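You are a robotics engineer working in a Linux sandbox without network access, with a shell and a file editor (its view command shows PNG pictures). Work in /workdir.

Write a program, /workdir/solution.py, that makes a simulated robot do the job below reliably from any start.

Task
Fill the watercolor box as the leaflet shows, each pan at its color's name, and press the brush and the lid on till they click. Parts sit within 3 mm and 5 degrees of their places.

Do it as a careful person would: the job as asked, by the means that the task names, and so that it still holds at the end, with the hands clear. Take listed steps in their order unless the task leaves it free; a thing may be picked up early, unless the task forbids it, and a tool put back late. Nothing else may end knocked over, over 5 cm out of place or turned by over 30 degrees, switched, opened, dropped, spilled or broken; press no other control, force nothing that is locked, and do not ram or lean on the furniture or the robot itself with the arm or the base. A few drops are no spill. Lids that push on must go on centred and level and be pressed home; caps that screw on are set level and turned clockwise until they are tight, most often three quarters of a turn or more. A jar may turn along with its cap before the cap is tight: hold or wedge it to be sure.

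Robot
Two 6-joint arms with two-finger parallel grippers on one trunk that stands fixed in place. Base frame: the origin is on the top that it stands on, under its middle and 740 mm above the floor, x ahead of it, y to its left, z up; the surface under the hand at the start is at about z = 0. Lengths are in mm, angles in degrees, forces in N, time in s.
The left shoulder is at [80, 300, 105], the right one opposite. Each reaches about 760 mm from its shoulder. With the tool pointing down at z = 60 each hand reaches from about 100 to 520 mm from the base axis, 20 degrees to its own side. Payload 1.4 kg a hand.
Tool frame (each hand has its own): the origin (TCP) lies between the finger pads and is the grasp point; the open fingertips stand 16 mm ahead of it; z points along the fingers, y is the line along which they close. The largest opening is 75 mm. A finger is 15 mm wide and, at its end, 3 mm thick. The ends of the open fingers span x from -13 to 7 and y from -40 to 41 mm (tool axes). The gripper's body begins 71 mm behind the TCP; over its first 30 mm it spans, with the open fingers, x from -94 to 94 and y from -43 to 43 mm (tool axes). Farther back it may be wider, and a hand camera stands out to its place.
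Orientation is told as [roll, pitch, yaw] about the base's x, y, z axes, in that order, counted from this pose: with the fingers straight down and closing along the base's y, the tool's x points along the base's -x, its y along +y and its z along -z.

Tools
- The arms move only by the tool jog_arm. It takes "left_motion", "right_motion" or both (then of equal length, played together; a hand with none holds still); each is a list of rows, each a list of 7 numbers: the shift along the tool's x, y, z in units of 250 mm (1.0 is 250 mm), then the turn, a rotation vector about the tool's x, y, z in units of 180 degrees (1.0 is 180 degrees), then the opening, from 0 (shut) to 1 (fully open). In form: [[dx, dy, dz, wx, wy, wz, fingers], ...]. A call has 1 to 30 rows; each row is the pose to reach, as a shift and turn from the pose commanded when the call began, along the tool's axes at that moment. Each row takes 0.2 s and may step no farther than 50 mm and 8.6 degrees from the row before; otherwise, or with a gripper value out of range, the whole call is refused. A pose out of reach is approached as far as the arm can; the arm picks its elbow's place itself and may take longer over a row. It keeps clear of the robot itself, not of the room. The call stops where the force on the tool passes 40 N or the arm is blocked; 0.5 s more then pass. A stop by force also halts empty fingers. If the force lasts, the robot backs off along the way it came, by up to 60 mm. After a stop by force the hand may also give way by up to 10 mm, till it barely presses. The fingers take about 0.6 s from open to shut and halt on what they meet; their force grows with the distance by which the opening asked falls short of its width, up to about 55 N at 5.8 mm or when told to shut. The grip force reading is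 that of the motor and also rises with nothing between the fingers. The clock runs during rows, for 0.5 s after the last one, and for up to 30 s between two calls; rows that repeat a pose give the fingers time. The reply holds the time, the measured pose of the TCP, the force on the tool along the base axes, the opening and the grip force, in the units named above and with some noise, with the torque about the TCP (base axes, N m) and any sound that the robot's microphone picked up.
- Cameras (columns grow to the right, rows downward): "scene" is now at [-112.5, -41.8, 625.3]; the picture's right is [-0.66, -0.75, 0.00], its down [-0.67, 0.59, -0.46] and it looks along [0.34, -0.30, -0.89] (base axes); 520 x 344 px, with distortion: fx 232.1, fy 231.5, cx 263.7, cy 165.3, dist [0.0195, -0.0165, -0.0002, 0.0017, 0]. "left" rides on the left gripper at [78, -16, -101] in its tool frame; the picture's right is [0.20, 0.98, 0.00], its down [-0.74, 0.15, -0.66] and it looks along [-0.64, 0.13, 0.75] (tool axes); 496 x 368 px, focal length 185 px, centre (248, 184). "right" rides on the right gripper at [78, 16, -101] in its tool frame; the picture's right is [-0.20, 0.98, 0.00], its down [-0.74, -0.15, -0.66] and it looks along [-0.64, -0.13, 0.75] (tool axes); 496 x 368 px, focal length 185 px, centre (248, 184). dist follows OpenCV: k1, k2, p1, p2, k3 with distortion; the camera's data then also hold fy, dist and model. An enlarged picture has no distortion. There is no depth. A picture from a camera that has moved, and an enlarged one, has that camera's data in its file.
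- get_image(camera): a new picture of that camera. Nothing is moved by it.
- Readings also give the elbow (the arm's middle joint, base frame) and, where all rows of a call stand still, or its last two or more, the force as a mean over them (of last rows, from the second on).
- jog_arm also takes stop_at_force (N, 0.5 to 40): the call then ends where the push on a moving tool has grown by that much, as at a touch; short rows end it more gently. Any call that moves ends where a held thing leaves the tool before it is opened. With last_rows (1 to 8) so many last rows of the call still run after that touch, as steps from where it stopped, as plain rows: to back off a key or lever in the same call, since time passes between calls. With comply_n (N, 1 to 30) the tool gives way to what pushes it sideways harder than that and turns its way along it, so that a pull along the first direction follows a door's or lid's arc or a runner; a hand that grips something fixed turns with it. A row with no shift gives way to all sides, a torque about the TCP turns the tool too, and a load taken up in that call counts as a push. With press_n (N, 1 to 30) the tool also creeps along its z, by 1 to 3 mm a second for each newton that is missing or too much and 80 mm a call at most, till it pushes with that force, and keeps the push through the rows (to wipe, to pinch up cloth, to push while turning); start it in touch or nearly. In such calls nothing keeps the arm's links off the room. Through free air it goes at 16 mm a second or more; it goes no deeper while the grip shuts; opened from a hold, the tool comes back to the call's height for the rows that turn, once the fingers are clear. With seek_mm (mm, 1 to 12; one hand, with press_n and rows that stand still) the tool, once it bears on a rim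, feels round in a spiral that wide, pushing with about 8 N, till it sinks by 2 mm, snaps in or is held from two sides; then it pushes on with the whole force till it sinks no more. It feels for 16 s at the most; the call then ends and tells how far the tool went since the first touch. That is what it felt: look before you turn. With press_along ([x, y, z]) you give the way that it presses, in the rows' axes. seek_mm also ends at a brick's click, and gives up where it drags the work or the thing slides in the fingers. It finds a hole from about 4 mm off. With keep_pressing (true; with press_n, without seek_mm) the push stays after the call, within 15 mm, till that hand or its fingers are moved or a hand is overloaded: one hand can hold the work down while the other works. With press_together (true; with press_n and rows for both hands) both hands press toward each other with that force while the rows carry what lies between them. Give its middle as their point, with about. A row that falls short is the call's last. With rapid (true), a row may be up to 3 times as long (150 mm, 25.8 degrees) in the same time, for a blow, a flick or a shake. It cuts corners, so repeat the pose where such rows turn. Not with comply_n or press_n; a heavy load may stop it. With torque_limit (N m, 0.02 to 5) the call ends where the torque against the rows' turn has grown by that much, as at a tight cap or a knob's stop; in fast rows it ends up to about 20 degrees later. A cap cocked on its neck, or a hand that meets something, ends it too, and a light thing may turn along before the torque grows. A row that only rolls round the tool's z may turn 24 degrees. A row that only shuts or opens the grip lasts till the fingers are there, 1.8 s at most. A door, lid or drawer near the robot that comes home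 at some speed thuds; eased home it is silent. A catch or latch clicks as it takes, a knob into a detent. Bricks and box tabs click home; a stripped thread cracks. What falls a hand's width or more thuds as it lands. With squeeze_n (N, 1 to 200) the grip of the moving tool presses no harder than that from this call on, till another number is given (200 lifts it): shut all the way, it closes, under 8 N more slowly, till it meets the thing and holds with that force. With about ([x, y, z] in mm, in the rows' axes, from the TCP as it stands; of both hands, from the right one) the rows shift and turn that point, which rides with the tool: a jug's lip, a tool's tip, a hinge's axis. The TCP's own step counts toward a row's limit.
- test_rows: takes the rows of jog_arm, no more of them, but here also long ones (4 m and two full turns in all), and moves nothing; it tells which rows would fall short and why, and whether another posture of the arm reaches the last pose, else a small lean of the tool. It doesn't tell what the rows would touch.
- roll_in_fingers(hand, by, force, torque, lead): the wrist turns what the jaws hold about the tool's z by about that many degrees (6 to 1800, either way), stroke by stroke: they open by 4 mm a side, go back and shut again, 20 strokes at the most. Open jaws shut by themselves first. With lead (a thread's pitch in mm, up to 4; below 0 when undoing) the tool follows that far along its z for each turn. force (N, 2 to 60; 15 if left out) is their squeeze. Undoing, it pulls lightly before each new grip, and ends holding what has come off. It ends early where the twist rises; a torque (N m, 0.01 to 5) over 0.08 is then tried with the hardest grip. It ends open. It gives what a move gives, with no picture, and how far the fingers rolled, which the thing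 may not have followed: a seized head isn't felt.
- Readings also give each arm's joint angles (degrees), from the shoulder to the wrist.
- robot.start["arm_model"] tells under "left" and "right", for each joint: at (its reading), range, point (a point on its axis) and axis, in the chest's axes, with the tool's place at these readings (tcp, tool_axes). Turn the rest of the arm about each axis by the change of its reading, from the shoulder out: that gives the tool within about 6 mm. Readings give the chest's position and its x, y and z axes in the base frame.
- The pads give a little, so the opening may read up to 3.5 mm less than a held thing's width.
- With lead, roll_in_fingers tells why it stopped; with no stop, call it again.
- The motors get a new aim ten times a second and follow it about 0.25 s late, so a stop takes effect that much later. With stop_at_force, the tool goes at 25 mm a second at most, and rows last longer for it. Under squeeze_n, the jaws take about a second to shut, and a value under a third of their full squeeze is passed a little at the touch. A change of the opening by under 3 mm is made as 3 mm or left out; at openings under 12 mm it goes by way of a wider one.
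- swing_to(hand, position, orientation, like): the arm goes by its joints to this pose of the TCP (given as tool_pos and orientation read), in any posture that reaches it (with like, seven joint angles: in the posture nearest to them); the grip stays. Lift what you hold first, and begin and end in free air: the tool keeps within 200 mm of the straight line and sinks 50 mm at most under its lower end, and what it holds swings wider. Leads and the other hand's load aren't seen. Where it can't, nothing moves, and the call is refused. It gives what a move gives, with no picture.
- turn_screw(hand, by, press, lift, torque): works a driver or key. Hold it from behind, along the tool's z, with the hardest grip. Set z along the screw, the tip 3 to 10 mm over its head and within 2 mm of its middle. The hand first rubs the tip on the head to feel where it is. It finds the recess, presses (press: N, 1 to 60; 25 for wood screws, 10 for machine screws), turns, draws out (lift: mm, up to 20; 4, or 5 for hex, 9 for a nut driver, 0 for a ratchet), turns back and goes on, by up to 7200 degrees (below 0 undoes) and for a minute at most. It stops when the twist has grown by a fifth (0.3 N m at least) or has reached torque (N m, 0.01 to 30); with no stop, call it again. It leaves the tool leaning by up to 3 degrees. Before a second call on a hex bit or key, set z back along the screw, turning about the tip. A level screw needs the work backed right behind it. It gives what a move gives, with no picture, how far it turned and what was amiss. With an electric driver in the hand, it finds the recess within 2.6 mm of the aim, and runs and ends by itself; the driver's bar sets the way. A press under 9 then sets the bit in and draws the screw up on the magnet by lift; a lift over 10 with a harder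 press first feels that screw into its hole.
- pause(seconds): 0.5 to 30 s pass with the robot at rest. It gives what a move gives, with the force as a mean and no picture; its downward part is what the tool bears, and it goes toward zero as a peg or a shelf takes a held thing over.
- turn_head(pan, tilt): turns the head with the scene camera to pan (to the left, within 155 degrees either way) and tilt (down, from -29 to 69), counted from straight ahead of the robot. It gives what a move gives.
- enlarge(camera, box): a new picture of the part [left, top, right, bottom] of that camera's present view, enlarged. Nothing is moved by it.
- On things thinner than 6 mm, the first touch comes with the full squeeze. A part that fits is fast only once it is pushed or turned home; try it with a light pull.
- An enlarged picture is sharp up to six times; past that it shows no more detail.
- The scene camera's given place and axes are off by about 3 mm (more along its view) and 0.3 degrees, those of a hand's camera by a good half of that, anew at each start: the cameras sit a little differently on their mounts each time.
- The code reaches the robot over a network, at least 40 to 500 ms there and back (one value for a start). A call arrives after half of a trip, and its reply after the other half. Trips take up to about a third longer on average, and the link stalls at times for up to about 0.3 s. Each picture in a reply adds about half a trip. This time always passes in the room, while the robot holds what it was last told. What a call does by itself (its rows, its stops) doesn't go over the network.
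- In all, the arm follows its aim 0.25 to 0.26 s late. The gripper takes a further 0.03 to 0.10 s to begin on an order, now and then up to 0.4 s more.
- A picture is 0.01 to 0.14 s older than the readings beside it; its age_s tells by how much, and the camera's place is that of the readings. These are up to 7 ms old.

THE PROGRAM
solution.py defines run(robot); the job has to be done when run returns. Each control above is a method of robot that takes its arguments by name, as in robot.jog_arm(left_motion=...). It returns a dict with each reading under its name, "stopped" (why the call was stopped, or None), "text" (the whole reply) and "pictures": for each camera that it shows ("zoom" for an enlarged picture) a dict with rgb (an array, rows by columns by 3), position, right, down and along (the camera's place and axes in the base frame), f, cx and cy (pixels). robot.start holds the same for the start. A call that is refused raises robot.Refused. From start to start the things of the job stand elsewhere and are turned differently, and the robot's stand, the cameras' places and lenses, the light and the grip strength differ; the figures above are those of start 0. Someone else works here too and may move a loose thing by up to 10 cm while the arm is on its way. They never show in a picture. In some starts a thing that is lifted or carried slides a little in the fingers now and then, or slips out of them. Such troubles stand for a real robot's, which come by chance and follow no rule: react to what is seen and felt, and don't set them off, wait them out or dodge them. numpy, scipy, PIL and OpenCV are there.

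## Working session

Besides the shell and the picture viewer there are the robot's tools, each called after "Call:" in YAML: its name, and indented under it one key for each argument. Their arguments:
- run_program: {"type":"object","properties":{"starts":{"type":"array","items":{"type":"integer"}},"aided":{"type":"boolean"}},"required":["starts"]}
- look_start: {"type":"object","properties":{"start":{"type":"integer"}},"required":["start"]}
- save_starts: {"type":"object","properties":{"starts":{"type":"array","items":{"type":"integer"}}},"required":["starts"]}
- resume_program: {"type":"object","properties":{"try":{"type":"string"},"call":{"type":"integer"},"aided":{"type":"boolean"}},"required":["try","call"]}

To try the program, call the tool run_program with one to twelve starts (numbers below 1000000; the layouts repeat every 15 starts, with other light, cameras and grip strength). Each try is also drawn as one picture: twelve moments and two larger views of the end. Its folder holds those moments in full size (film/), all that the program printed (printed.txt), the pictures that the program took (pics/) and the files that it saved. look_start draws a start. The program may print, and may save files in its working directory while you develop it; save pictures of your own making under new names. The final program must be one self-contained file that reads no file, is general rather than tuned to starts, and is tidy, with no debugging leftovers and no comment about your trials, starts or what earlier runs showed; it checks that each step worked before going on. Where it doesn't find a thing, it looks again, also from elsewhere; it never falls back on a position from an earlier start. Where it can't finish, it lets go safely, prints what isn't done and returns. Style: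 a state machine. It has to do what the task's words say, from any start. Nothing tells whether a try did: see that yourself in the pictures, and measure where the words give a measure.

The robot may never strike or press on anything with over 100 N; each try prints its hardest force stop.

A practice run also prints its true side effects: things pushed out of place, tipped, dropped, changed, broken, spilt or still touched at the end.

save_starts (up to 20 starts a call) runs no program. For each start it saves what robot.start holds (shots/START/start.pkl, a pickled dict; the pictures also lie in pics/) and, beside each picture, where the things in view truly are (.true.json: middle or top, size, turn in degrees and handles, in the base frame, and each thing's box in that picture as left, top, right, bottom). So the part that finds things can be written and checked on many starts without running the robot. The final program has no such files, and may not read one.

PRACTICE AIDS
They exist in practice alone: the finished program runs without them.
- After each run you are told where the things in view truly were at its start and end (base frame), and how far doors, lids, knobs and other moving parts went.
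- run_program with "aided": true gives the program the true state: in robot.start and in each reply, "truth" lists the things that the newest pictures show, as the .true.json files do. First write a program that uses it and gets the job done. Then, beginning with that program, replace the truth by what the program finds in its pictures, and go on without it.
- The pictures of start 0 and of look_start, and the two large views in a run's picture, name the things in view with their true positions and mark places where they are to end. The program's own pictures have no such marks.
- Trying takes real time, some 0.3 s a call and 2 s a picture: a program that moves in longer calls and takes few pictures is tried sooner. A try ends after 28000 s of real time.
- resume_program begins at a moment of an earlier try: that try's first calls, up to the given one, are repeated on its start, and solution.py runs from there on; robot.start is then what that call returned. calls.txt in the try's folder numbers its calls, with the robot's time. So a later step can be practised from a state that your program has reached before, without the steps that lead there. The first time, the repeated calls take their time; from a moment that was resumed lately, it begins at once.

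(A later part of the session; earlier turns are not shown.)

```bash
cd /workdir/src; cat p7_bench.py p8_plans.py
```

```text
# ---------------------------------------------------------------------------------------------
# The bench: what is known of the things on it, and the ways to look at them
# ---------------------------------------------------------------------------------------------

AREA = ((-60, -900), (920, 900))  # the corners of the part of the table that is searched
ZOOMS = {"brush": 1.5, "lid": 2.0}  # for a close look; smaller parts take more

# Doubts in a pose: of a thing that is taken to stand level; the same, as seen from an arm whose
# errors are not quite known; of a thing that was just gripped, and that was seen in the grip.
LEVEL = (3, 3, 0.3, 0.3, 0.3, 3)
LOOSE = (5, 5, 3, 1, 1, 3)
GRIPPED = np.array([3, 0.4, 2.5, 0.6, 4, 0.6])
HELD = np.array([1, 0.4, 0.8, 0.4, 1.5, 0.4])


def best_of(fits):
    return max(fits, key=lambda fit: fit.share)


class Bench:
    def __init__(self, robot):
        self.robot = robot
        self.arms = [Arm(robot, hand) for hand in SIDE]
        self.tray, self.leaflet, self.rest = (Thing(k, k) for k in ("tray", "leaflet", "rest"))
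        self.parts = job_parts()
        self.leaflet_merit = -1.0  # how well the leaflet showed when its pose was taken
        self.tray_is_rough = False  # it was found anew, and not yet measured from close by
        self.overviews = []  # the head camera's latest pictures, each with its mask
        self.footholds = [pose[:2, 3] for pose in (np.eye(4), *map(arm_base, SIDE))]

    def blocks(self, *skip):
        return [block for thing in (self.tray, self.leaflet, self.rest, *self.parts)
                if thing.pose is not None and thing not in skip
                for block in blocks_of(thing.kind, thing.pose)]

    def seated(self):
        return [part for part in self.parts if part.done]

    def other(self, arm):
        return self.arms[1 - self.arms.index(arm)]

    def room(self, arm, *skip, other=None):
        """The room that an arm has; other is the posture of the second arm, if not its present."""
        middles, radii = self.other(arm).balls(other)
        return Room(arm, self.blocks(*skip),
                    (np.vstack([middles, POLE_BALLS[:, :3]]), np.r_[radii, POLE_BALLS[:, 3]]))

    def put(self, thing, pose):
        """Note a thing's pose; what lies in the tray goes along with it."""
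        thing.pose, thing.lost = pose, False
        x, y, _ = BLOCKS[thing.kind][0][1]
        self.footholds += list(carry(pose, grid((-x, x), (-y, y), (0,)))[:, :2])
        if thing.kind == "brush" and pose[2, 3] == BRUSH_AXIS:
            self.rest.pose = levelled(pose) @ shift(-3)
        for part in self.seated() if thing is self.tray else ():
            part.pose = pose @ part.seat

    # Moving through free air

    def go(self, arm, postures, opening=None):
        """Take an arm to the first of these postures that it can get to; tells whether it did."""
        balls = hand_balls(arm.hand, round(max(arm.width, opening or 0)))
        if arm.load is not None:
            balls = np.vstack([balls, load_balls(arm.load.kind, arm.held)])
        room = self.room(arm, arm.load)
        for margin, posture in itertools.product((20 if arm.looks > 1 else 30, 10), postures[:6]):
            way = room.route(posture, balls, margin)
            if way is not None:
                arm.follow(way, opening)
                return True
        return False

    def park(self, *arms, swing=0.0):
        for arm in arms:
            posture = np.r_[swing * SIDE[arm.hand], PARKED[1:]]
            if abs(arm.joints - posture).max() > 8:
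                self.go(arm, [posture])

    def take(self, arm):
        """Make this the working arm: park the other, and learn its errors from the tray."""
        self.park(self.other(arm))
        for rolls in ((0, 30, -30), (70, 50, 30), (-70, -50, -30))[arm.lessons:]:
            arm.find_fingertips()
            if self.go(arm, vantages(self.room(arm), self.tray.middle, 110, rolls), OPENING):
                self.see_tray(arm, learn=True)
            arm.lessons += 1

    def visit(self, point):
        """Bring a hand's camera over a point; gives that arm, or None if neither gets there."""
        for arm in self.arms[::1 if point[1] > 0 else -1]:
            if vantages(self.room(arm, other=PARKED), point, 150):
                self.take(arm)
                if self.go(arm, vantages(self.room(arm), point, 150), OPENING):
                    return arm
        return None

    # Searching

    def overview(self):
        """A sharp picture of all that the head camera sees, with its mask."""
        size = np.array(self.robot.start["pictures"]["scene"]["rgb"].shape[1::-1])
        boxes = [[int(edge) for edge in (*corner, *(corner + 0.4 * size))]
                 for corner in grid(*np.outer(size, (0, 0.3, 0.6)))]
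        view = View.joined([View.of(self.robot.enlarge(camera="scene", box=box)["pictures"]["zoom"])
                            for box in boxes])
        self.overviews = self.overviews[-2:] + [(view, past_robot(view, self.arms))]
        return self.overviews[-1]

    def find_leaflet(self):
        """Find the leaflet in the newest picture of the head camera."""
        fit = find_leaflet(*self.overviews[-1], (self.balls(*self.arms, margin=10), ()))
        if fit.share * fit.sight > self.leaflet_merit:
            self.leaflet.pose, self.leaflet_merit = fit.pose, fit.share * fit.sight

    def without_leaflet(self, view, free):
        corners = np.vstack([carry(LEAFLET_SHEET, grid((-210, 210), (0, LEAFLET_HEIGHT), (0,))),
                             grid((-210, 210), (190,), (0,))])
        edges = [a + (b - a) * share for a, b in itertools.combinations(corners, 2)
                 for share in np.linspace(0, 1, 12)]
        seen = carry(inverse(view.camera) @ self.leaflet.pose, edges)
        seen, free = seen[seen[:, 2] > 20], free.copy()
        if len(seen) > 2:
            cv2.fillConvexPoly(free, cv2.convexHull(view.pixels(seen).astype(np.int32)), 0)
        return free

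    def search(self, view, free, arm=None):
        """Note where a picture, of the head camera or of this arm's, shows things that are lost."""
        middle, area, spread = (300, 0), AREA, LEVEL
        cover = self.balls(*self.arms, margin=5), ()
        if arm is not None:
            middle = view.on_level(view.show(carry(arm.pose, (0, 0, 100))), 0)[:2]
            area, spread, cover = middle + np.array([[-190], [190]]), LOOSE, self.cover(arm)
        table = ground_colour(view, middle, 240, free)
        maps, free = features(view, table), self.without_leaflet(view, free)
        things = [self.tray, *self.parts]
        for pattern in PATTERNS:
            kind = pattern.kind
            lost = {thing.name: thing for thing in things if thing.kind == kind and thing.lost}
            if not lost or kind == "tray" and arm is not None:
                continue
            reach, twist = 4 if kind == "pan" else 12, 0.7 * pattern.yaws.step * (kind not in ROUND)
            fits = [settle(view, kind, pose, reach, twist, spread, cover, self.outline(kind))
                    for pose in likely_poses(view, maps, free, pattern, area)]
            for fit in sorted(fits, key=lambda found: -found.share):
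                name = paint_of(view, fit.pose, table) if kind == "pan" else kind
                pose = levelled(fit.pose, BRUSH_AXIS * (kind == "brush"))
                known = [blocks_of(t.kind, t.pose)[0] for t in things if not t.lost]
                if (fit.share > pattern.share and fit.sight > 0.5 and name in lost
                        and (kind == "tray" or gaps(pose[:3, 3] + (0, 0, 10), 0, known) > 5)
                        and all(apart(pose, miss) > 15 for miss in lost[name].missed)):
                    self.tray_is_rough |= kind == "tray" and any(a.looks for a in self.arms)
                    self.put(lost.pop(name), pose)
        view.layers.clear()

    def find(self, *things):
        """Look from more and more places until these things are found; tells whether they are."""
        for picture in self.pictures():
            self.search(*picture)
            if not any(thing.lost for thing in things):
                return True
        return False

    def pictures(self):
        """Pictures with their masks: past the arms, with the hands' cameras, then to the sides."""
        for swing in (0, 60):
            self.park(*self.arms, swing=swing)
            yield self.overview()
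        self.park(*self.arms)
        for spot in () if self.tray.lost else self.blind_spots():
            arm = self.visit(spot)
            if arm is not None:
                yield self.hand_picture(arm)
        self.park(*self.arms)
        pan, tilt = (float(angle) for angle in self.robot.start["head pan, tilt"])
        for aside in (35, -35):
            self.robot.turn_head(pan=pan + aside, tilt=tilt)
            picture = self.overview()
            self.robot.turn_head(pan=pan, tilt=tilt)
            yield picture

    def hand_picture(self, arm):
        view = arm.look()
        return view, past_robot(view, self.arms, 5), arm

    def blind_spots(self):
        """Where lost parts last were, and places near the things that the head camera can't see."""
        spots = grid(np.arange(40, 720, 20), np.arange(-760, 761, 20), (12,))
        for view, free in self.overviews:
            pixels = view.show(spots)
            seen = sample(self.without_leaflet(view, free), pixels) * view.holds(pixels)
            spots = spots[seen == 0]
        spots = spots[cdist(spots[:, :2], self.footholds[:3]).min(1) > 75]
        spots = spots[gaps(spots, 0, blocks_of("leaflet", self.leaflet.pose)) > 15]
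        chosen = [part.middle for part in self.parts if part.lost and part.pose is not None]
        while len(spots) and len(chosen) < 8:
            chosen.append(spots[cdist(spots[:, :2], self.footholds[3:]).min(1).argmin()])
            spots = spots[np.linalg.norm(spots - chosen[-1], axis=1) > 130]
        return chosen

    # Places on the table

    def table_spots(self):
        """Places that surely lie on the table: between those at which something stood."""
        spots = grid(np.arange(60, 800, 20), np.arange(-560, 561, 20), (0,))
        planes = ConvexHull(self.footholds).equations
        return spots[(spots[:, :2] @ planes[:, :2].T + planes[:, 2]).max(1) < 0]

    def bare_spots(self, radius):
        """Places round which the table is bare."""
        spots = self.table_spots()
        spots = spots[gaps(spots + (0, 0, 2), radius, self.blocks() + ROBOT_FEET) > 0]
        view, free = self.overviews[-1]
        bare = features(view, ground_colour(view, (300, 0), 240, free))["bare"] * free
        view.layers.clear()
        disc = np.vstack([loop(size * radius, (0, 0, 0), 4)[:, POINT] for size in (0.4, 1, 1.6, 2)])
        return spots[sample(bare, view.show(spots[:, None] + disc)).mean(1) > 0.9]

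    def slides(self, thing):
        """The poses to which the tray or the lid can slide on a straight line, nearest first."""
        ways = self.table_spots() - thing.pose[:3, 3] * (1, 1, 0)
        ways = ways[np.argsort(np.linalg.norm(ways, axis=1))]
        rim = carry(thing.pose, loop(2 * BLOCKS[thing.kind][0][1][:2], (0, 0, 2), 15)[:, POINT])
        blocks = self.blocks(thing, *self.seated()) + ROBOT_FEET
        margin = min(20, gaps(rim, 0, blocks).min() - 3)
        for share in np.linspace(1, 0.1, 10):
            ways = ways[gaps(rim + share * ways[:, None], 0, blocks).min(1) > margin]
        return [shift(*way) @ thing.pose for way in ways]

    # Looking from close by

    def outline(self, kind):
        return tray_outline(self.parts) if kind == "tray" else OUTLINES[kind]

    def balls(self, *arms, margin=0.0):
        balls = np.vstack([np.c_[arm.balls()] for arm in arms])
        return balls[:, :3], balls[:, 3] + margin

    def cover(self, arm, blocks=()):
        """What may hide edges from an arm's camera: its hand, and these blocks."""
        middles, radii = self.balls(arm, margin=1)
        return (middles[20:], radii[20:]), blocks

    def see_tray(self, arm, learn=False):
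        """The tray's pose as this arm's camera sees it, or None."""
        view, tray, blocks = arm.look(), self.tray, []
        if arm.load is not None:
            blocks += blocks_of(arm.load.kind, arm.load_pose)[arm.load.kind == "lid":]
        for part in self.seated():
            if part.kind == "pan":
                blocks += [(part.pose @ shift(z=5.5), np.array([11, 17, 5.5]), 0)]
            else:
                blocks += blocks_of(part.kind, part.pose)[part.kind == "lid":]
        cover, outline = self.cover(arm, blocks), self.outline("tray")
        fit = fit_outline(view, outline, tray.pose, (4, 4, 2, 0.7, 0.7, 1), 4, cover)
        if fit.share < 0.7 or arm.looks < 3:
            wide = settle(view, "tray", tray.pose, 40, 8, (20, 20, 10, 3, 3, 5), cover, outline)
            fit = best_of([wide, fit])
        off = apart(fit.pose, tray.pose)
        if fit.share < (0.4 if off < 3 else 0.5) or fit.sight < 0.08:
            return None
        if not learn:
            return fit.pose
        moved = arm.looks >= 3 and (self.tray_is_rough or off > 10)
        doubt = 60 if moved else 1.5
        seen = arm.learn(fit.pose, tray.pose, (doubt, doubt, 0.6, 0.2, 0.2, doubt / 4))
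        if moved:
            self.put(tray, levelled(seen))
            self.tray_is_rough = False
        return seen

    def see(self, arm, thing, reach=12.0):
        """Measure a thing that lies under the hand; tells whether it is there."""
        kind, known = thing.kind, thing.pose
        if kind == "tray":
            return self.see_tray(arm, learn=True) is not None
        view = arm.look(carry(known, sights(kind)), ZOOMS.get(kind, 2 if reach > 20 else 3))
        guesses, spread = [known], LOOSE
        if kind == "brush":  # it may lie on its rest or on the table, and point either way
            guesses = [levelled(known, z) @ way for z in {known[2, 3], BRUSH_AXIS, BRUSH_RADIUS}
                       for way in (np.eye(4), flat(-39, 0, 180))]
            spread = (5, 5, 0.5, 1, 0.5, 3)
        fit = best_of(settle(view, kind, guess, reach, 5 * (kind not in ROUND), spread,
                             self.cover(arm)) for guess in guesses)
        seen, on_table = fit.pose, kind != "brush" and known[2, 3] < 4
        if fit.share < 0.6 or fit.sight < 0.3:
            return False
        if kind == "pan" and on_table and thing.name != paint_of(
                view, seen, ground_colour(view, thing.middle, 50)):
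            return False
        if on_table:
            doubt = 4 if arm.looks < 3 or apart(seen, known) < 10 else 100
            seen = arm.learn(seen, levelled(known), np.hypot(
                2 * fit.spread, (doubt, doubt, 0.7, 1.5, 1.5, 100 if kind in ROUND else doubt)))
        height = min((guess[2, 3] for guess in guesses), key=lambda z: abs(z - seen[2, 3]))
        height += (seen[2, 3] - height) * {"pan": 1, "brush": 0}.get(kind, 0.5)
        self.put(thing, flat(*seen[:2, 3], yaw_of(known if kind in ROUND else seen), height))
        return True

    def see_load(self, arm, plan):
        """Measure how the part lies in the fingers; tells whether it was seen there."""
        kind, grip, first = arm.load.kind, plan.grip, plan.hold is None
        layer, outline, cover = LAYERS[kind], OUTLINES[kind], self.cover(arm)
        view = arm.look(carry(arm.load_pose, sights(kind)), ZOOMS.get(kind, 3.5))
        order = [1, 0, 2, 4, 3, 5] if grip.crosswise else list(range(6))
        hold = Fit(arm.held, 0.9, 1, GRIPPED) if first else plan.hold
        fit = fit_outline(view, outline, arm.pose @ hold.pose, hold.spread[order], 3, cover, layer)
        if fit.share < hold.share - 0.1:  # it may have slid
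            slips = grid(np.arange(-14, 14.1, 1.5), (0,), np.arange(-12, 5, 1.5), (0,),
                         np.arange(-24, 25, 4), (0,))[:, order]
            pivot = shift(*carry(grip.tool, (0, 0, 10)))
            poses = (arm.pose @ inverse(grip.tool) @ pivot
                     @ np.array([nudge(slip) for slip in slips]) @ inverse(pivot))
            contrasts = outline_contrast(view, outline[::1 + len(outline) // 100], poses, 3, layer)
            slid = best_of(fit_outline(view, outline, pose, GRIPPED[order], 2, cover, layer)
                           for pose in poses[np.argsort(-contrasts)[:3]])
            if slid.share > fit.share + 0.13:
                fit, first = slid, True
        if fit.share < 0.55:
            return False
        arm.held = inverse(arm.pose) @ fit.pose
        if first:
            plan.hold = Fit(arm.held, min(fit.share, 0.9), fit.sight, HELD)
        return True

    def see_seated(self, arm, part):
        """The fit of a part that was let go of in its seat, as an offset from that."""
        part.done = True
        frame = self.see_tray(arm)
        part.done = False
        if frame is None:
            self.tray.lost = True
            raise Trouble("the tray does not show")
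        kind, seat, outline = part.kind, frame @ part.seat, OUTLINES[part.kind]
        if kind in POCKETS:
            outline = outline[outline[:, 2] > (12 if kind == "pan" else DECK - FLOOR)]
        view = arm.look(carry(seat, sights(kind)), ZOOMS.get(kind, 3))
        fit = best_of(fit_outline(view, outline, seat @ shift(z=z), (2, 2, 2, 3, 3, 2), 2.5,
                                  self.cover(arm), LAYERS[kind]) for z in (0, 5))
        fit.pose = inverse(seat) @ fit.pose
        return fit
# ---------------------------------------------------------------------------------------------
# Plans
# ---------------------------------------------------------------------------------------------

BETWEEN_ARMS = shift(230)  # a place that both hands reach with ease


@dataclass
class Plan:
    """How a thing is taken, and where to: to its seat, or to a spot on the table."""
    cost: float
    arm: Arm
    grip: Grip
    twin: np.ndarray  # the turn of the thing that the grip refers to
    goal_twin: np.ndarray  # the same at the goal
    spot: np.ndarray = None
    hold: Fit = None  # how the thing was first seen to lie in the fingers


def best_plan(arm, kind, taking, leaving, spot=None):
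    """The plan with the least cost, from the costs of all grips at both ends."""
    options, turns = grips(kind), twins(kind)
    costs = taking.min(1) + leaving.min(1) + [grip.cost for grip in options]
    i = costs.argmin()
    return Plan(costs[i], arm, options[i], turns[taking[i].argmin()], turns[leaving[i].argmin()],
                spot)


def cheapest(plans):
    return min((plan for plan in plans if plan.cost < np.inf),
               key=lambda plan: plan.cost, default=None)


def resting_places(bench, part, arms):
    """Poses on the bare table for a part, first those that these arms reach with most ease."""
    spots = bench.bare_spots(np.hypot(*BLOCKS[part.kind][0][1][:2]) + 18)
    effort = sum(abs(np.hypot(*(spots - arm_base(arm.hand)[:3, 3])[:, :2].T) - 300) for arm in arms)
    chosen = []
    for spot in spots[np.argsort(effort)]:
        if len(chosen) < 6 and all(np.linalg.norm(spot - other) > 50 for other in chosen):
            chosen.append(spot)
    return [flat(*spot[:2], yaw, BRUSH_RADIUS * (part.kind == "brush")) for spot in chosen
            for yaw in ((0,) if part.kind in ROUND else (0, 60, 120))]


def plan_to_seat(bench, part, working):
    """A plan that seats the part; else one that sets it down where another grip can; or None."""
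    kind, rooms = part.kind, {arm: bench.room(arm, part, other=PARKED) for arm in bench.arms}
    taking = {arm: grip_costs(room, kind, part.pose, 12, 1, part.barred) + 3 * (arm is not working)
              for arm, room in rooms.items()}
    seating = {arm: grip_costs(room, kind, bench.tray.pose @ part.seat, 4, 0.3)
               for arm, room in rooms.items()}
    plans = [best_plan(arm, kind, taking[arm], seating[arm]) for arm in bench.arms]
    pairs = [(taking[a].min() + seating[b].min() + 3 * (a is not b), a, b)
             for a, b in itertools.product(bench.arms, repeat=2)]
    least, first, second = min(pairs, key=lambda pair: pair[0])
    if min(plan.cost for plan in plans) > 14 and least < np.inf and part.moves < 4:
        for spot in resting_places(bench, part, (first, second)):
            there = {arm: grip_costs(rooms[arm], kind, spot, 12, 3) for arm in {first, second}}
            plans.append(best_plan(first, kind, taking[first], there[first], spot))
            onward = best_plan(second, kind, there[second], seating[second]).cost
            plans[-1].cost += 4 + onward * (1 if onward < 12 else np.inf)
    return cheapest(plans)


def plan_to_draw_in(bench, working):
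    """A plan that slides the tray toward the robot, out of the lid's way; or None."""
    tray, plans = bench.tray, []
    spots = sorted(bench.slides(tray), key=lambda spot: apart(spot, BETWEEN_ARMS))[:40:4]
    for arm in bench.arms:
        room = bench.room(arm, tray, other=PARKED)
        taking = grip_costs(room, "tray", tray.pose, 12, 1, tray.barred) + (arm is not working)
        room = bench.room(arm, tray, *bench.seated(), other=PARKED)
        for spot in spots:
            sliding = np.max([grip_costs(room, "tray", pose, 12, 1)
                              for pose in between(tray.pose, spot, 100)], 0)
            plans.append(best_plan(arm, "tray", taking, sliding, spot))
            plans[-1].cost += apart(spot, BETWEEN_ARMS) / 20
    return cheapest(plans)


@dataclass
class Stroke:
    """How the shut fingertips move the lid: they bear on it along push, and go along way."""
    cost: float
    arm: Arm
    tool: np.ndarray
    push: np.ndarray  # a unit vector
    way: np.ndarray

    @property
    def hover(self):
        return shift(*(0, 0, 25) - 12 * self.push) @ self.tool

    def rows(self):
        """The read poses for coming down, building up the push, moving and easing off."""
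        length = np.linalg.norm(self.way)
        force = (12 * self.push + 3.5 * self.way / length) * -self.push[2]
        count = int(length / 6) + 1
        pushes = np.r_[0, 0, 0, np.linspace(0, 1, 7), np.ones(count + 1), 0.75, 0.5, 0.25, 0, 0, 0]
        backs = np.r_[12, 12, 6, np.zeros(count + 12), 6, 12]
        lifts = np.r_[12, np.zeros(len(pushes) - 1)]
        shares = np.clip((np.arange(len(pushes)) - 9) / count, 0, 1)
        poses = [shift(*self.way * share - back * self.push + (0, 0, lift)) @ self.tool
                 for share, back, lift in zip(shares, backs, lifts)]
        return self.arm.bearing(poses, np.outer(pushes, force))


def best_stroke(bench, arm, points, costs, push, way):
    """The easiest stroke from one of these points on the lid, each of which has its cost."""
    if push[2] < 0:  # on its top, the fingers have to stand steep to get a hold
        asides, leans, rolls = grid((0,), (0, 15, 25, 33, 40), (90, -90)).T
    else:
        asides, leans, rolls = grid((0, 15, -15, 30, -30), (45, 55, 62), (90, -90)).T
    x, y, z = points.T[..., None]
    base = arm_base(arm.hand)
    tools = (flat(x, y, np.degrees(np.arctan2(y - base[1, 3], x - base[0, 3])) + asides, z)
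             @ turn(Y, -leans) @ turn(Z, rolls) @ DOWN @ shift(z=-FINGER_REACH))
    balls, hover = hand_balls(arm.hand, 0), Stroke(0, arm, tools, push, way).hover
    coming = bench.room(arm, other=PARKED).cost_of(
        np.array([hover, shift(*-12 * push) @ tools]), balls, 0)
    moving = bench.room(arm, bench.parts[-1], other=PARKED).cost_of(
        np.array([shift(*way * share) @ tools for share in (0, 0.5, 1)]), balls, 4)
    costs = costs[:, None] + coming / 2 + moving + (leans / 25) ** 2 * -push[2]
    return Stroke(costs.min(), arm, tools.reshape(-1, 4, 4)[costs.argmin()], push, way)


def plan_to_pull(bench, lid):
    """A stroke on the lid's top toward a place where a hand can grip its handle; or None."""
    rooms = [bench.room(arm, lid, other=PARKED) for arm in bench.arms]
    ease, slides = np.array([[grip.cost] for grip in grips("lid")]), bench.slides(lid)
    goals = (pose for pose in slides
             if any((grip_costs(room, "lid", pose, 12, 5) + ease).min() < 3.5 for room in rooms))
    nearest = sorted(slides, key=lambda pose: min(apart(pose, arm_base(hand)) for hand in SIDE))
    spots = grid(np.linspace(-112, 112, 15), np.linspace(-52, 52, 7), (LID_TOP,))
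    spots = spots[(abs(spots[:, :2]) > (60, 30)).any(1)]
    points, insets = carry(lid.pose, spots), (BLOCKS["lid"][0][1] - abs(spots))[:, :2].min(1)
    for goal in itertools.chain(itertools.islice(goals, 0, 40, 8), nearest[:3]):
        whole = (goal - lid.pose)[:3, 3]
        length = np.linalg.norm(whole)
        levers = abs(np.cross(points - lid.pose[:3, 3], whole)[:, 2]) / max(length, 1)
        costs = levers / 40 + np.maximum(30 - insets, 0) / 5
        for most in (130, 60) if length > 20 else ():
            stroke = cheapest(best_stroke(bench, arm, points, costs, np.array([0, 0, -1]),
                                          whole * min(1.1, most / length)) for arm in bench.arms)
            if stroke is not None:
                return stroke
    return None


def plan_to_swing(bench, lid):
    """A slanting push on one of the lid's walls that swings a corner nearer; or None."""
    half, strokes = BLOCKS["lid"][0][1], []
    for arm, (across, along) in itertools.product(bench.arms, ((X, Y), (Y, X))):
        base = carry(inverse(lid.pose), arm_base(arm.hand)[:3, 3])
        corner = carry(lid.pose, np.sign(base) * half * (1, 1, 0)) + (0, 0, 20)
        push, slant = (lid.pose[:3, axis] * np.sign(base[axis]) for axis in (across, along))
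        way, insets = 50 * slant - 45 * push, np.array([55, 45, 35, 25])
        if np.linalg.norm(corner + way - arm_base(arm.hand)[:3, 3]) < np.linalg.norm(
                corner - arm_base(arm.hand)[:3, 3]) - 8:
            points = corner - np.outer(insets, slant)
            strokes.append(best_stroke(bench, arm, points, -insets / 20, -push, way))
    return cheapest(strokes)
```

```bash
cd /workdir/src; cat p9_job.py; cd ../dev; cat log.py mk.py
```

```text
# ---------------------------------------------------------------------------------------------
# The job
# ---------------------------------------------------------------------------------------------

class Job:
    """The state machine. Each state is a method that returns the next one, or None at the end."""

    TRIES = 8  # troubles with one part before it is given up
    STROKES = 14  # of the fingertips on a lid that lies too far off
    STEPS = 450  # states before the whole job is given up

    def __init__(self, robot):
        self.bench = Bench(robot)
        self.part = self.plan = self.arm = None  # what is being worked on, how and by which arm
        self.frame = None  # the tray's pose as the working arm's camera last saw it
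        self.strokes = 0

    def run(self):
        state = self.survey
        for _ in range(self.STEPS):
            try:
                state = state()
            except (Trouble, self.bench.robot.Refused) as trouble:
                print(f"{self.part.name if self.part else 'survey'}: {trouble}")
                state = self.recover
            if state is None:
                break
        self.finish()

    # States: finding and planning

    def survey(self):
        """Look at the bench, once before the arms move and once when they are out of the way."""
        bench, things = self.bench, [self.bench.tray, *self.bench.parts]
        for _ in range(2):
            picture = bench.overview()
            bench.find_leaflet()
            for thing in things:
                thing.lost = True
            bench.search(*picture)
            for arm in bench.arms:
                arm.find_fingertips()
                bench.park(arm)
        for thing in things:
            thing.lost = thing.pose is None
        if any(thing.lost for thing in things):
            bench.find(*things)
        return self.choose

    def choose(self):
        left = [part for part in self.bench.parts if not part.done]
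        self.part = next((part for part in left if part.tries < self.TRIES), None)
        if self.part is None or self.part.kind == "lid" and len(left) > 1:
            return None
        return self.find if self.part.lost or self.bench.tray.lost else self.prepare

    def find(self):
        if not self.bench.find(self.bench.tray, self.part):
            self.part.missed.clear()
            self.part.tries += 2
            raise Trouble("it, or the tray, is nowhere to be seen")
        return self.prepare

    def prepare(self):
        bench, part = self.bench, self.part
        self.plan = (plan_to_draw_in(bench, self.arm) if part is bench.tray
                     else plan_to_seat(bench, part, self.arm))
        if self.plan is not None:
            self.arm, known = self.plan.arm, self.plan.arm.lessons > 0
            bench.take(self.arm)
            return self.reach if known else self.prepare
        if part.kind != "lid":
            raise Trouble("no hand gets at it")
        if apart(bench.tray.pose, BETWEEN_ARMS) > 120 and bench.tray.tries + bench.tray.moves < 3:
            self.part = bench.tray
            return self.prepare
        return self.drag

    # States: taking a thing

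    def reach(self):
        """Bring the open hand over the thing and measure where that lies."""
        bench, arm, part, plan = self.bench, self.arm, self.part, self.plan
        planned = part.pose
        tool = planned @ plan.twin @ plan.grip.tool
        if not bench.go(arm, [arm.posture_for(approach(tool, part.kind)[0])], plan.grip.width + 14):
            part.barred.append((arm.hand, tool))
            raise Trouble("there is no free way to it")
        arm.find_fingertips()
        self.check_place(arm)
        off = motion_of(inverse(planned) @ part.pose)
        return self.grasp if np.linalg.norm(off[:3]) < 7 and abs(off[5]) < 10 else self.prepare

    def grasp(self):
        arm, part, plan = self.arm, self.part, self.plan
        tool = part.pose @ plan.twin @ plan.grip.tool
        arm.slide(approach(tool, part.kind)[1], tool, step=7)
        if np.linalg.norm((arm.pose - tool)[:3, 3]) > 1.5:
            arm.slide(tool)
        if np.linalg.norm((arm.pose - tool)[:3, 3]) > 4:
            part.barred.append((arm.hand, tool))
            raise Trouble("the fingers did not get down beside it")
        arm.set_fingers(0, squeeze_n=40 if part.kind in POCKETS else 55)
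        arm.load, arm.held = part, inverse(plan.grip.tool)
        self.check_hold()
        if part.kind == "tray":
            return self.draw_in
        self.bench.see_load(arm, plan)
        arm.slide(*approach(arm.pose, part.kind)[::-1])
        self.check_hold()
        return self.carry

    def carry(self):
        bench, arm, part = self.bench, self.arm, self.part
        self.frame = bench.tray.pose
        if not bench.go(arm, [arm.posture_for(approach(self.tool_at(np.eye(4)), part.kind)[0])]):
            raise Trouble("there is no free way to carry it")
        self.measure(learn=True)
        arm.slide(approach(self.tool_at(np.eye(4)), part.kind)[1])
        if self.plan.spot is not None:
            return self.set_down
        return {"brush": self.clip, "lid": self.close}.get(part.kind, self.insert)

    def set_down(self):
        self.arm.slide(self.tool_at(shift(z=-1.5)), step=6)
        self.let_go()
        self.part.moves += 1
        self.bench.put(self.part, self.plan.spot)
        self.bench.see(self.arm, self.part)
        return self.choose

    # States: seating a part

    def insert(self):
        """Lower a part into its pocket; if it rests on the rim, dip it in by a corner."""
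        arm, part = self.arm, self.part
        way = np.array([shift(z=z) for z in np.linspace(DECK - FLOOR + 2.5, -2, 5)])
        for attempt in range(5):
            if attempt:
                arm.slide(shift(z=7) @ arm.pose)
                ways = [corner_first(part.kind, heading) for heading in (45, 135, 225, 315)]
                room, balls = self.bench.room(arm, part), hand_balls(arm.hand, round(arm.width + 1))
                ways.sort(key=lambda way: -room.left_at(
                    arm.posture_for(self.tool_at(way[::3])), balls).min())
                way = ways[(attempt - 1) % 2]
            self.align(way[0])
            arm.trace(self.tool_at(way))
            if self.measure()[2] < 2.5:
                return self.release
        raise Trouble("it does not go into its pocket")

    def clip(self):
        """Press the brush into its clips."""
        for along, force in ((0, 22), (0, 30), (1, 28), (-1, 28)):
            self.align(shift(along, 0, 14))
            self.press(shift(along, 0, 6), shift(along), force)
            clicked, height = self.arm.clicked, self.measure()[2]
            if clicked or height < 1.5:
                return self.release
            self.arm.slide(shift(z=7) @ self.arm.pose)
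        raise Trouble("it does not click into its clips")

    def close(self):
        """Set the lid on the tray and press it home."""
        arm = self.arm
        for attempt in range(4):
            self.align(shift(z=22))
            self.align(shift(z=10))
            self.press(shift(z=2), np.eye(4), 24)
            if not arm.clicked:
                arm.play([arm.read_pose] * 3, press_n=20, seek_mm=4 + attempt,
                         press_along=(-arm.pose[2, :3]).tolist())
            if arm.clicked:
                return self.release
            arm.slide(shift(z=15) @ arm.pose)
        raise Trouble("it does not click shut")

    def release(self):
        self.let_go()
        self.part.pose = self.bench.tray.pose @ self.part.seat
        return self.check

    def check(self):
        """Look whether the part sits in its place."""
        part = self.part
        fit = self.bench.see_seated(self.arm, part)
        off = abs(motion_of(fit.pose))
        tilt = off[4] if part.kind == "brush" else off[3:5].max()
        if fit.share > 0.5 and off[:3].max() < 2.7 and tilt < 4.5:
            part.done = True
            return self.choose
        pose = part.pose @ fit.pose
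        part.pose, part.lost = levelled(pose, pose[2, 3]), fit.share <= 0.5
        raise Trouble("it does not sit in its place")

    # States: getting at a lid that lies too far off

    def draw_in(self):
        """Slide the tray, which is held by an end stop, toward the robot."""
        arm, tray = self.arm, self.bench.tray
        tray.moves, tray.lost = tray.moves + 1, True
        arm.slide(shift(*(self.plan.spot - tray.pose)[:3, 3]) @ arm.pose, step=8)
        self.bench.put(tray, levelled(arm.load_pose))
        self.let_go()
        self.bench.tray_is_rough = True
        self.check_place(arm)
        return self.choose

    def drag(self):
        """Pull the lid nearer with the shut fingertips."""
        bench, lid = self.bench, self.part
        self.arm = bench.visit(lid.middle)
        if self.arm is not None:
            self.check_place(self.arm)
        stroke = plan_to_pull(bench, lid) or plan_to_swing(bench, lid)
        if stroke is None or self.strokes == self.STROKES:
            raise Trouble("no hand gets at it")
        self.arm = arm = stroke.arm
        bench.take(arm)
        if not bench.go(arm, [arm.posture_for(stroke.hover)], 0):
            raise Trouble("there is no free way to it")
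        self.strokes += 1
        lid.lost, lid.missed = True, []
        arm.play(stroke.rows())
        self.back_off()
        return self.choose

    # States: troubles

    def recover(self):
        """Get the hands free. What is still held is taken elsewhere."""
        arm, part = self.arm, self.part
        if part is None:
            return None
        part.tries += 1
        if part.tries > 2 * self.TRIES:
            return None
        if arm is not None and arm.load is not None:
            if self.holding() and part.kind != "tray":
                return self.reroute
            part.lost, arm.load = True, None
            arm.set_fingers(arm.width + 8)
        self.back_off()
        return self.choose

    def reroute(self):
        """Choose a new goal for the held part: its seat if the tray was moved, else the table."""
        bench, arm, part = self.bench, self.arm, self.part
        self.back_off()
        spots = [None] if bench.tray.lost and bench.find(bench.tray) else []
        room, balls = bench.room(arm, part), hand_balls(arm.hand, round(arm.width + 6))
        for spot in spots + resting_places(bench, part, [arm]):
            goal = bench.tray.pose @ part.seat if spot is None else spot
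            tools = goal @ twins(part.kind) @ inverse(arm.held)
            costs = room.cost_of(np.array([tools, *approach(tools, part.kind)]), balls, 0.3)
            if costs.min() < np.inf:
                self.plan.spot, self.plan.goal_twin = spot, twins(part.kind)[costs.argmin()]
                return self.carry
        return None

    def finish(self):
        """Let go of anything that is still held, get the hands clear and tell what is not done."""
        arm = self.arm
        try:
            if arm is not None and arm.load is not None:
                down = shift(z=-arm.load_pose[2, 3]) @ arm.read_pose
                arm.play(between(arm.read_pose, down, 5), stop_at_force=15)
                self.let_go()
            self.bench.park(*self.bench.arms)
        except (Trouble, self.bench.robot.Refused) as trouble:
            print(f"the hands could not be parked: {trouble}")
        left = [part.name for part in self.bench.parts if not part.done]
        print("Not done: " + ", ".join(left) if left else "The box is filled and closed.")

    # What the states share

    def holding(self):
        return abs(self.arm.width + 1 - self.plan.grip.width) < 4

    def check_hold(self):
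        if not self.holding():
            raise Trouble("the fingers do not hold it")

    def check_place(self, arm):
        """Measure the thing from where the hand is; if it is gone, look around for it."""
        bench, part = self.bench, self.part
        if not (bench.see(arm, part) or bench.see(arm, part, 35)):
            part.lost = True
            if part is not bench.tray:
                part.missed.append(part.pose)
                bench.search(*bench.hand_picture(arm))
            raise Trouble("it is not where it was")

    def tool_at(self, offset):
        """The tool's pose that puts the part at this offset from its goal."""
        goal = self.frame @ self.part.seat if self.plan.spot is None else self.plan.spot
        return goal @ offset @ self.plan.goal_twin @ inverse(self.arm.held)

    def measure(self, learn=False, load=True):
        """Look at the tray and at the held part; gives the part's offset from its goal."""
        bench, arm, seating = self.bench, self.arm, self.plan.spot is None
        self.check_hold()
        if seating:
            self.frame = bench.see_tray(arm, learn)
            if self.frame is None:
                bench.tray.lost = True
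                raise Trouble("the tray does not show")
        if load and not bench.see_load(arm, self.plan) and seating and self.part.kind == "pan":
            raise Trouble("it does not show in the fingers")
        twin = self.plan.goal_twin
        return motion_of(twin @ inverse(self.tool_at(np.eye(4)) @ arm.held)
                         @ arm.load_pose @ inverse(twin))

    def align(self, offset):
        """Bring the part to this offset from its goal, look by look."""
        for look in range(4):
            self.arm.slide(self.tool_at(offset))
            off = self.measure(load=look == 0) - motion_of(offset)
            if abs(off[:2]).max() < 0.35 and abs(off[2]) < 1 and abs(off[5]) < 0.45:
                break

    def press(self, start, end, force):
        """Lower the part to one offset from its goal, push it on toward another and ease off."""
        arm, first, last = self.arm, self.tool_at(start), self.tool_at(end)
        lowering = between(arm.pose, first, 2.5)
        shares = np.r_[np.linspace(0, 1, 9)[1:], 1, 1, 0.6, 0.3, 0]
        pushing = [first @ nudge(motion_of(inverse(first) @ last) * share)
                   for share in np.maximum.accumulate(shares)]
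        forces = np.outer(np.r_[np.zeros(len(lowering)), shares], (0, 0, -force))
        arm.play(arm.bearing(lowering + pushing, forces))

    def let_go(self):
        arm, tight = self.arm, self.plan.spot is None and self.part.kind != "lid"
        arm.set_fingers(arm.width + (5 if tight else 12))
        arm.load = None
        arm.slide(*approach(arm.pose, self.part.kind)[::-1])

    def back_off(self):
        """Lift each hand that is down among the things."""
        for arm in self.bench.arms:
            low = 75 - (arm.pose if arm.load is None else arm.load_pose @ shift(z=20))[2, 3]
            if low > 0:
                up = shift(z=min(low, 25)) @ arm.read_pose
                arm.play(between(arm.read_pose, up, 10) + between(up, up @ shift(z=-20), 10))


def run(robot):
    Job(robot).run()
import pickle,time,traceback,sys
np.set_printoptions(suppress=True,linewidth=200,precision=1)
KEY={'vial':'amber vial','cup':'steel water cup','dish':'square mixing dish','brush':'travel brush','lid':'clear lid','tray':'watercolor tray'}
LOG=open('log.txt','w',buffering=1); DATA=[]; ST={'t':0,'n':0,'truth':{},'view':None,'t0':time.time(),'limit':3300}
def log(*a): print('%4d %5.0f'%(ST['n'],ST['t']),*a,file=LOG)
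def pack(v): return (cv2.imencode('.jpg',v.rgb,[1,95])[1],(v.focal,*v.middle),v.camera)
class Spy:
    def __init__(s,robot): s.r=robot; s.start=robot.start; s.Refused=robot.Refused; s.eat(robot.start)
    def eat(s,r):
        for t in r.get('truth') or []: ST['truth'][t['name']]=t
        ST['t']=r.get('t',ST['t'])
        if r.get('stopped'): log('   STOP',r['stopped'][:110])
        for l in r.get('text','').splitlines():
            if l.startswith('heard'): log('  ',l)
    def __getattr__(s,n):
        def f(**k):
            if time.time()-ST['t0']>ST['limit']: raise KeyError('real time is up')
            ST['n']+=1; r=getattr(s.r,n)(**k); s.eat(r); return r
        return f
def true(name): return ST['truth'].get(KEY.get(name,name+' paint pan'))
def tp(name):
    t=true(name)
    if t: return flat(t['centre'][0],t['centre'][1],t['yaw'],t['centre'][2] if name=='brush' else t['foot_top_z'][0])
def tstr(name):
    t=true(name); return f"true {t['centre']} yaw {t['yaw']} tilt {t['tilt']} z {t['foot_top_z']}" if t else ''
def trel(p):
    return motion_of(inverse(tp('tray')@p.seat)@tp(p.name))[:3] if p.seat is not None and true(p.name) and true('tray') else ''
def ps(p): return 'None' if p is None else '(%.0f,%.0f,%.1f|%.0f)'%(*p[:3,3],yaw_of(p))
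def wrapm(cls,name,after=None,before=None):
    old=getattr(cls,name)
    def f(s,*a,**k):
        b=before(s,*a,**k) if before else None; r=old(s,*a,**k)
        if after: after(s,r,b,*a,**k)
        return r
    setattr(cls,name,f)
STATES='survey choose find prepare reach grasp carry set_down insert clip close release check draw_in drag recover reroute finish shove stand_up sweep'.split()
_fit=fit_outline; FITS=[]
def fit_outline(*a,**k):
    f=_fit(*a,**k); FITS.append(f); return f
def best():
    f=max(FITS,key=lambda f:f.share) if FITS else None; n=len(FITS); FITS.clear(); return '%.2f/%.2f/%d'%(f.share,f.sight,n) if f else '-'
def clear(*a,**k): FITS.clear()
for n in [n for n in STATES if hasattr(Job,n)]:
    wrapm(Job,n,before=lambda s,n=n:log(n.upper(),s.part.name if s.part else '',s.arm.hand if s.arm else ''))
def after_look(s,v,b,*a,**k): ST['view']=v; DATA.append((ST['n'],s.hand,pack(v),s.pose,s.width,s.held if s.load else None,{n:tp(n) for n in (ST['job'].part.name if ST['job'].part else 'lid','tray')}))
wrapm(Arm,'look',after_look)
wrapm(Arm,'find_fingertips',lambda s,r,b:FITS and log('  tips',s.hand,best(),motion_of(s.mount@inverse(s.told_mount))[:3]),clear)
wrapm(Bench,'overview',lambda s,r,b:DATA.append((ST['n'],'scene',pack(r[0]),{a.hand:a.joints for a in s.arms},dict(ST['truth']))))
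wrapm(Bench,'find_leaflet',lambda s,r,b:log('  leaflet',ps(s.leaflet.pose)))
wrapm(Bench,'search',lambda s,r,b,*a:log('  search',*[t.name[:4]+(':?' if t.lost else ':%.0f'%apart(t.pose,tp(t.name)) if true(t.name) else ps(t.pose)) for t in b]),lambda s,*a:[t for t in (s.tray,*s.parts) if t.lost])
wrapm(Bench,'see_tray',lambda s,r,b,*a,**k:log('  tray',best(),None if r is None else motion_of(inverse(b)@r)),lambda s,*a,**k:(clear(),s.tray.pose)[1])
wrapm(Bench,'see',lambda s,r,b,arm,t,*a:log('  see',r,best(),ps(b),ps(t.pose),tstr(t.name)),lambda s,arm,t,*a:(clear(),t.pose)[1])
wrapm(Bench,'see_load',lambda s,r,b,arm,p:log('  load',r,best(),motion_of(p.grip.tool@arm.held),'w %.1f'%arm.width),clear)
wrapm(Bench,'see_seated',lambda s,r,b,arm,p:log('  seated %.2f'%r.share,motion_of(r.pose),trel(p),tstr(p.name)))
wrapm(Bench,'go',lambda s,r,b,arm,*a,**k:log('  go',arm.hand,r,arm.joints.round()))
wrapm(Job,'measure',lambda s,r,b,**k:log('  offset',r,'F',s.arm.force,trel(s.part)))
def logplan(f):
    def g(*a):
        p=f(*a)
        if p: log('  plan',p.arm.hand,'cost %.1f'%p.cost,'w',p.grip.width,'lean %.0f'%(180-tilt_of(p.grip.tool)),'tip',carry(p.grip.tool,(0,0,16)),'spot',ps(p.spot))
        return p
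    return g
plan_to_seat,plan_to_draw_in=logplan(plan_to_seat),logplan(plan_to_draw_in)
def logstroke(f):
    def g(bench,lid):
        t=f(bench,lid)
        if t: log('  stroke',f.__name__,t.way,f'{t.arm.hand} c{t.cost:.1f} at {carry(inverse(lid.pose)@t.tool,(0,0,16))} lean {180-tilt_of(t.tool):.0f} q {t.arm.posture_for(t.tool).round()}',tstr('lid'))
        return t
    return g
plan_to_pull,plan_to_swing=logstroke(plan_to_pull),logstroke(plan_to_swing)
_print=print
def print(*a,**k):
    if 'file' not in k: log('!!',*a)
    _print(*a,**k)
def run(robot):
    ST['t0']=time.time(); job=ST['job']=Job(Spy(robot))
    try:
        if 'SETUP' in globals(): SETUP(job)
        job.run()
    except Exception: print(traceback.format_exc())
    finally:
        pickle.dump(DATA,open('data.pkl','wb')); _print('real',round(time.time()-ST['t0']),'sim',round(ST['t']))
import sys,glob
parts=[open(f).read() for f in sorted(glob.glob('/workdir/src/p*.py'))]+[open('/workdir/dev/'+f).read() for f in sys.argv[1:]]
open('/workdir/solution.py','w').write('\n\n\n'.join(p.strip('\n') for p in parts)+'\n')
compile(open('/workdir/solution.py').read(),'solution.py','exec')
```

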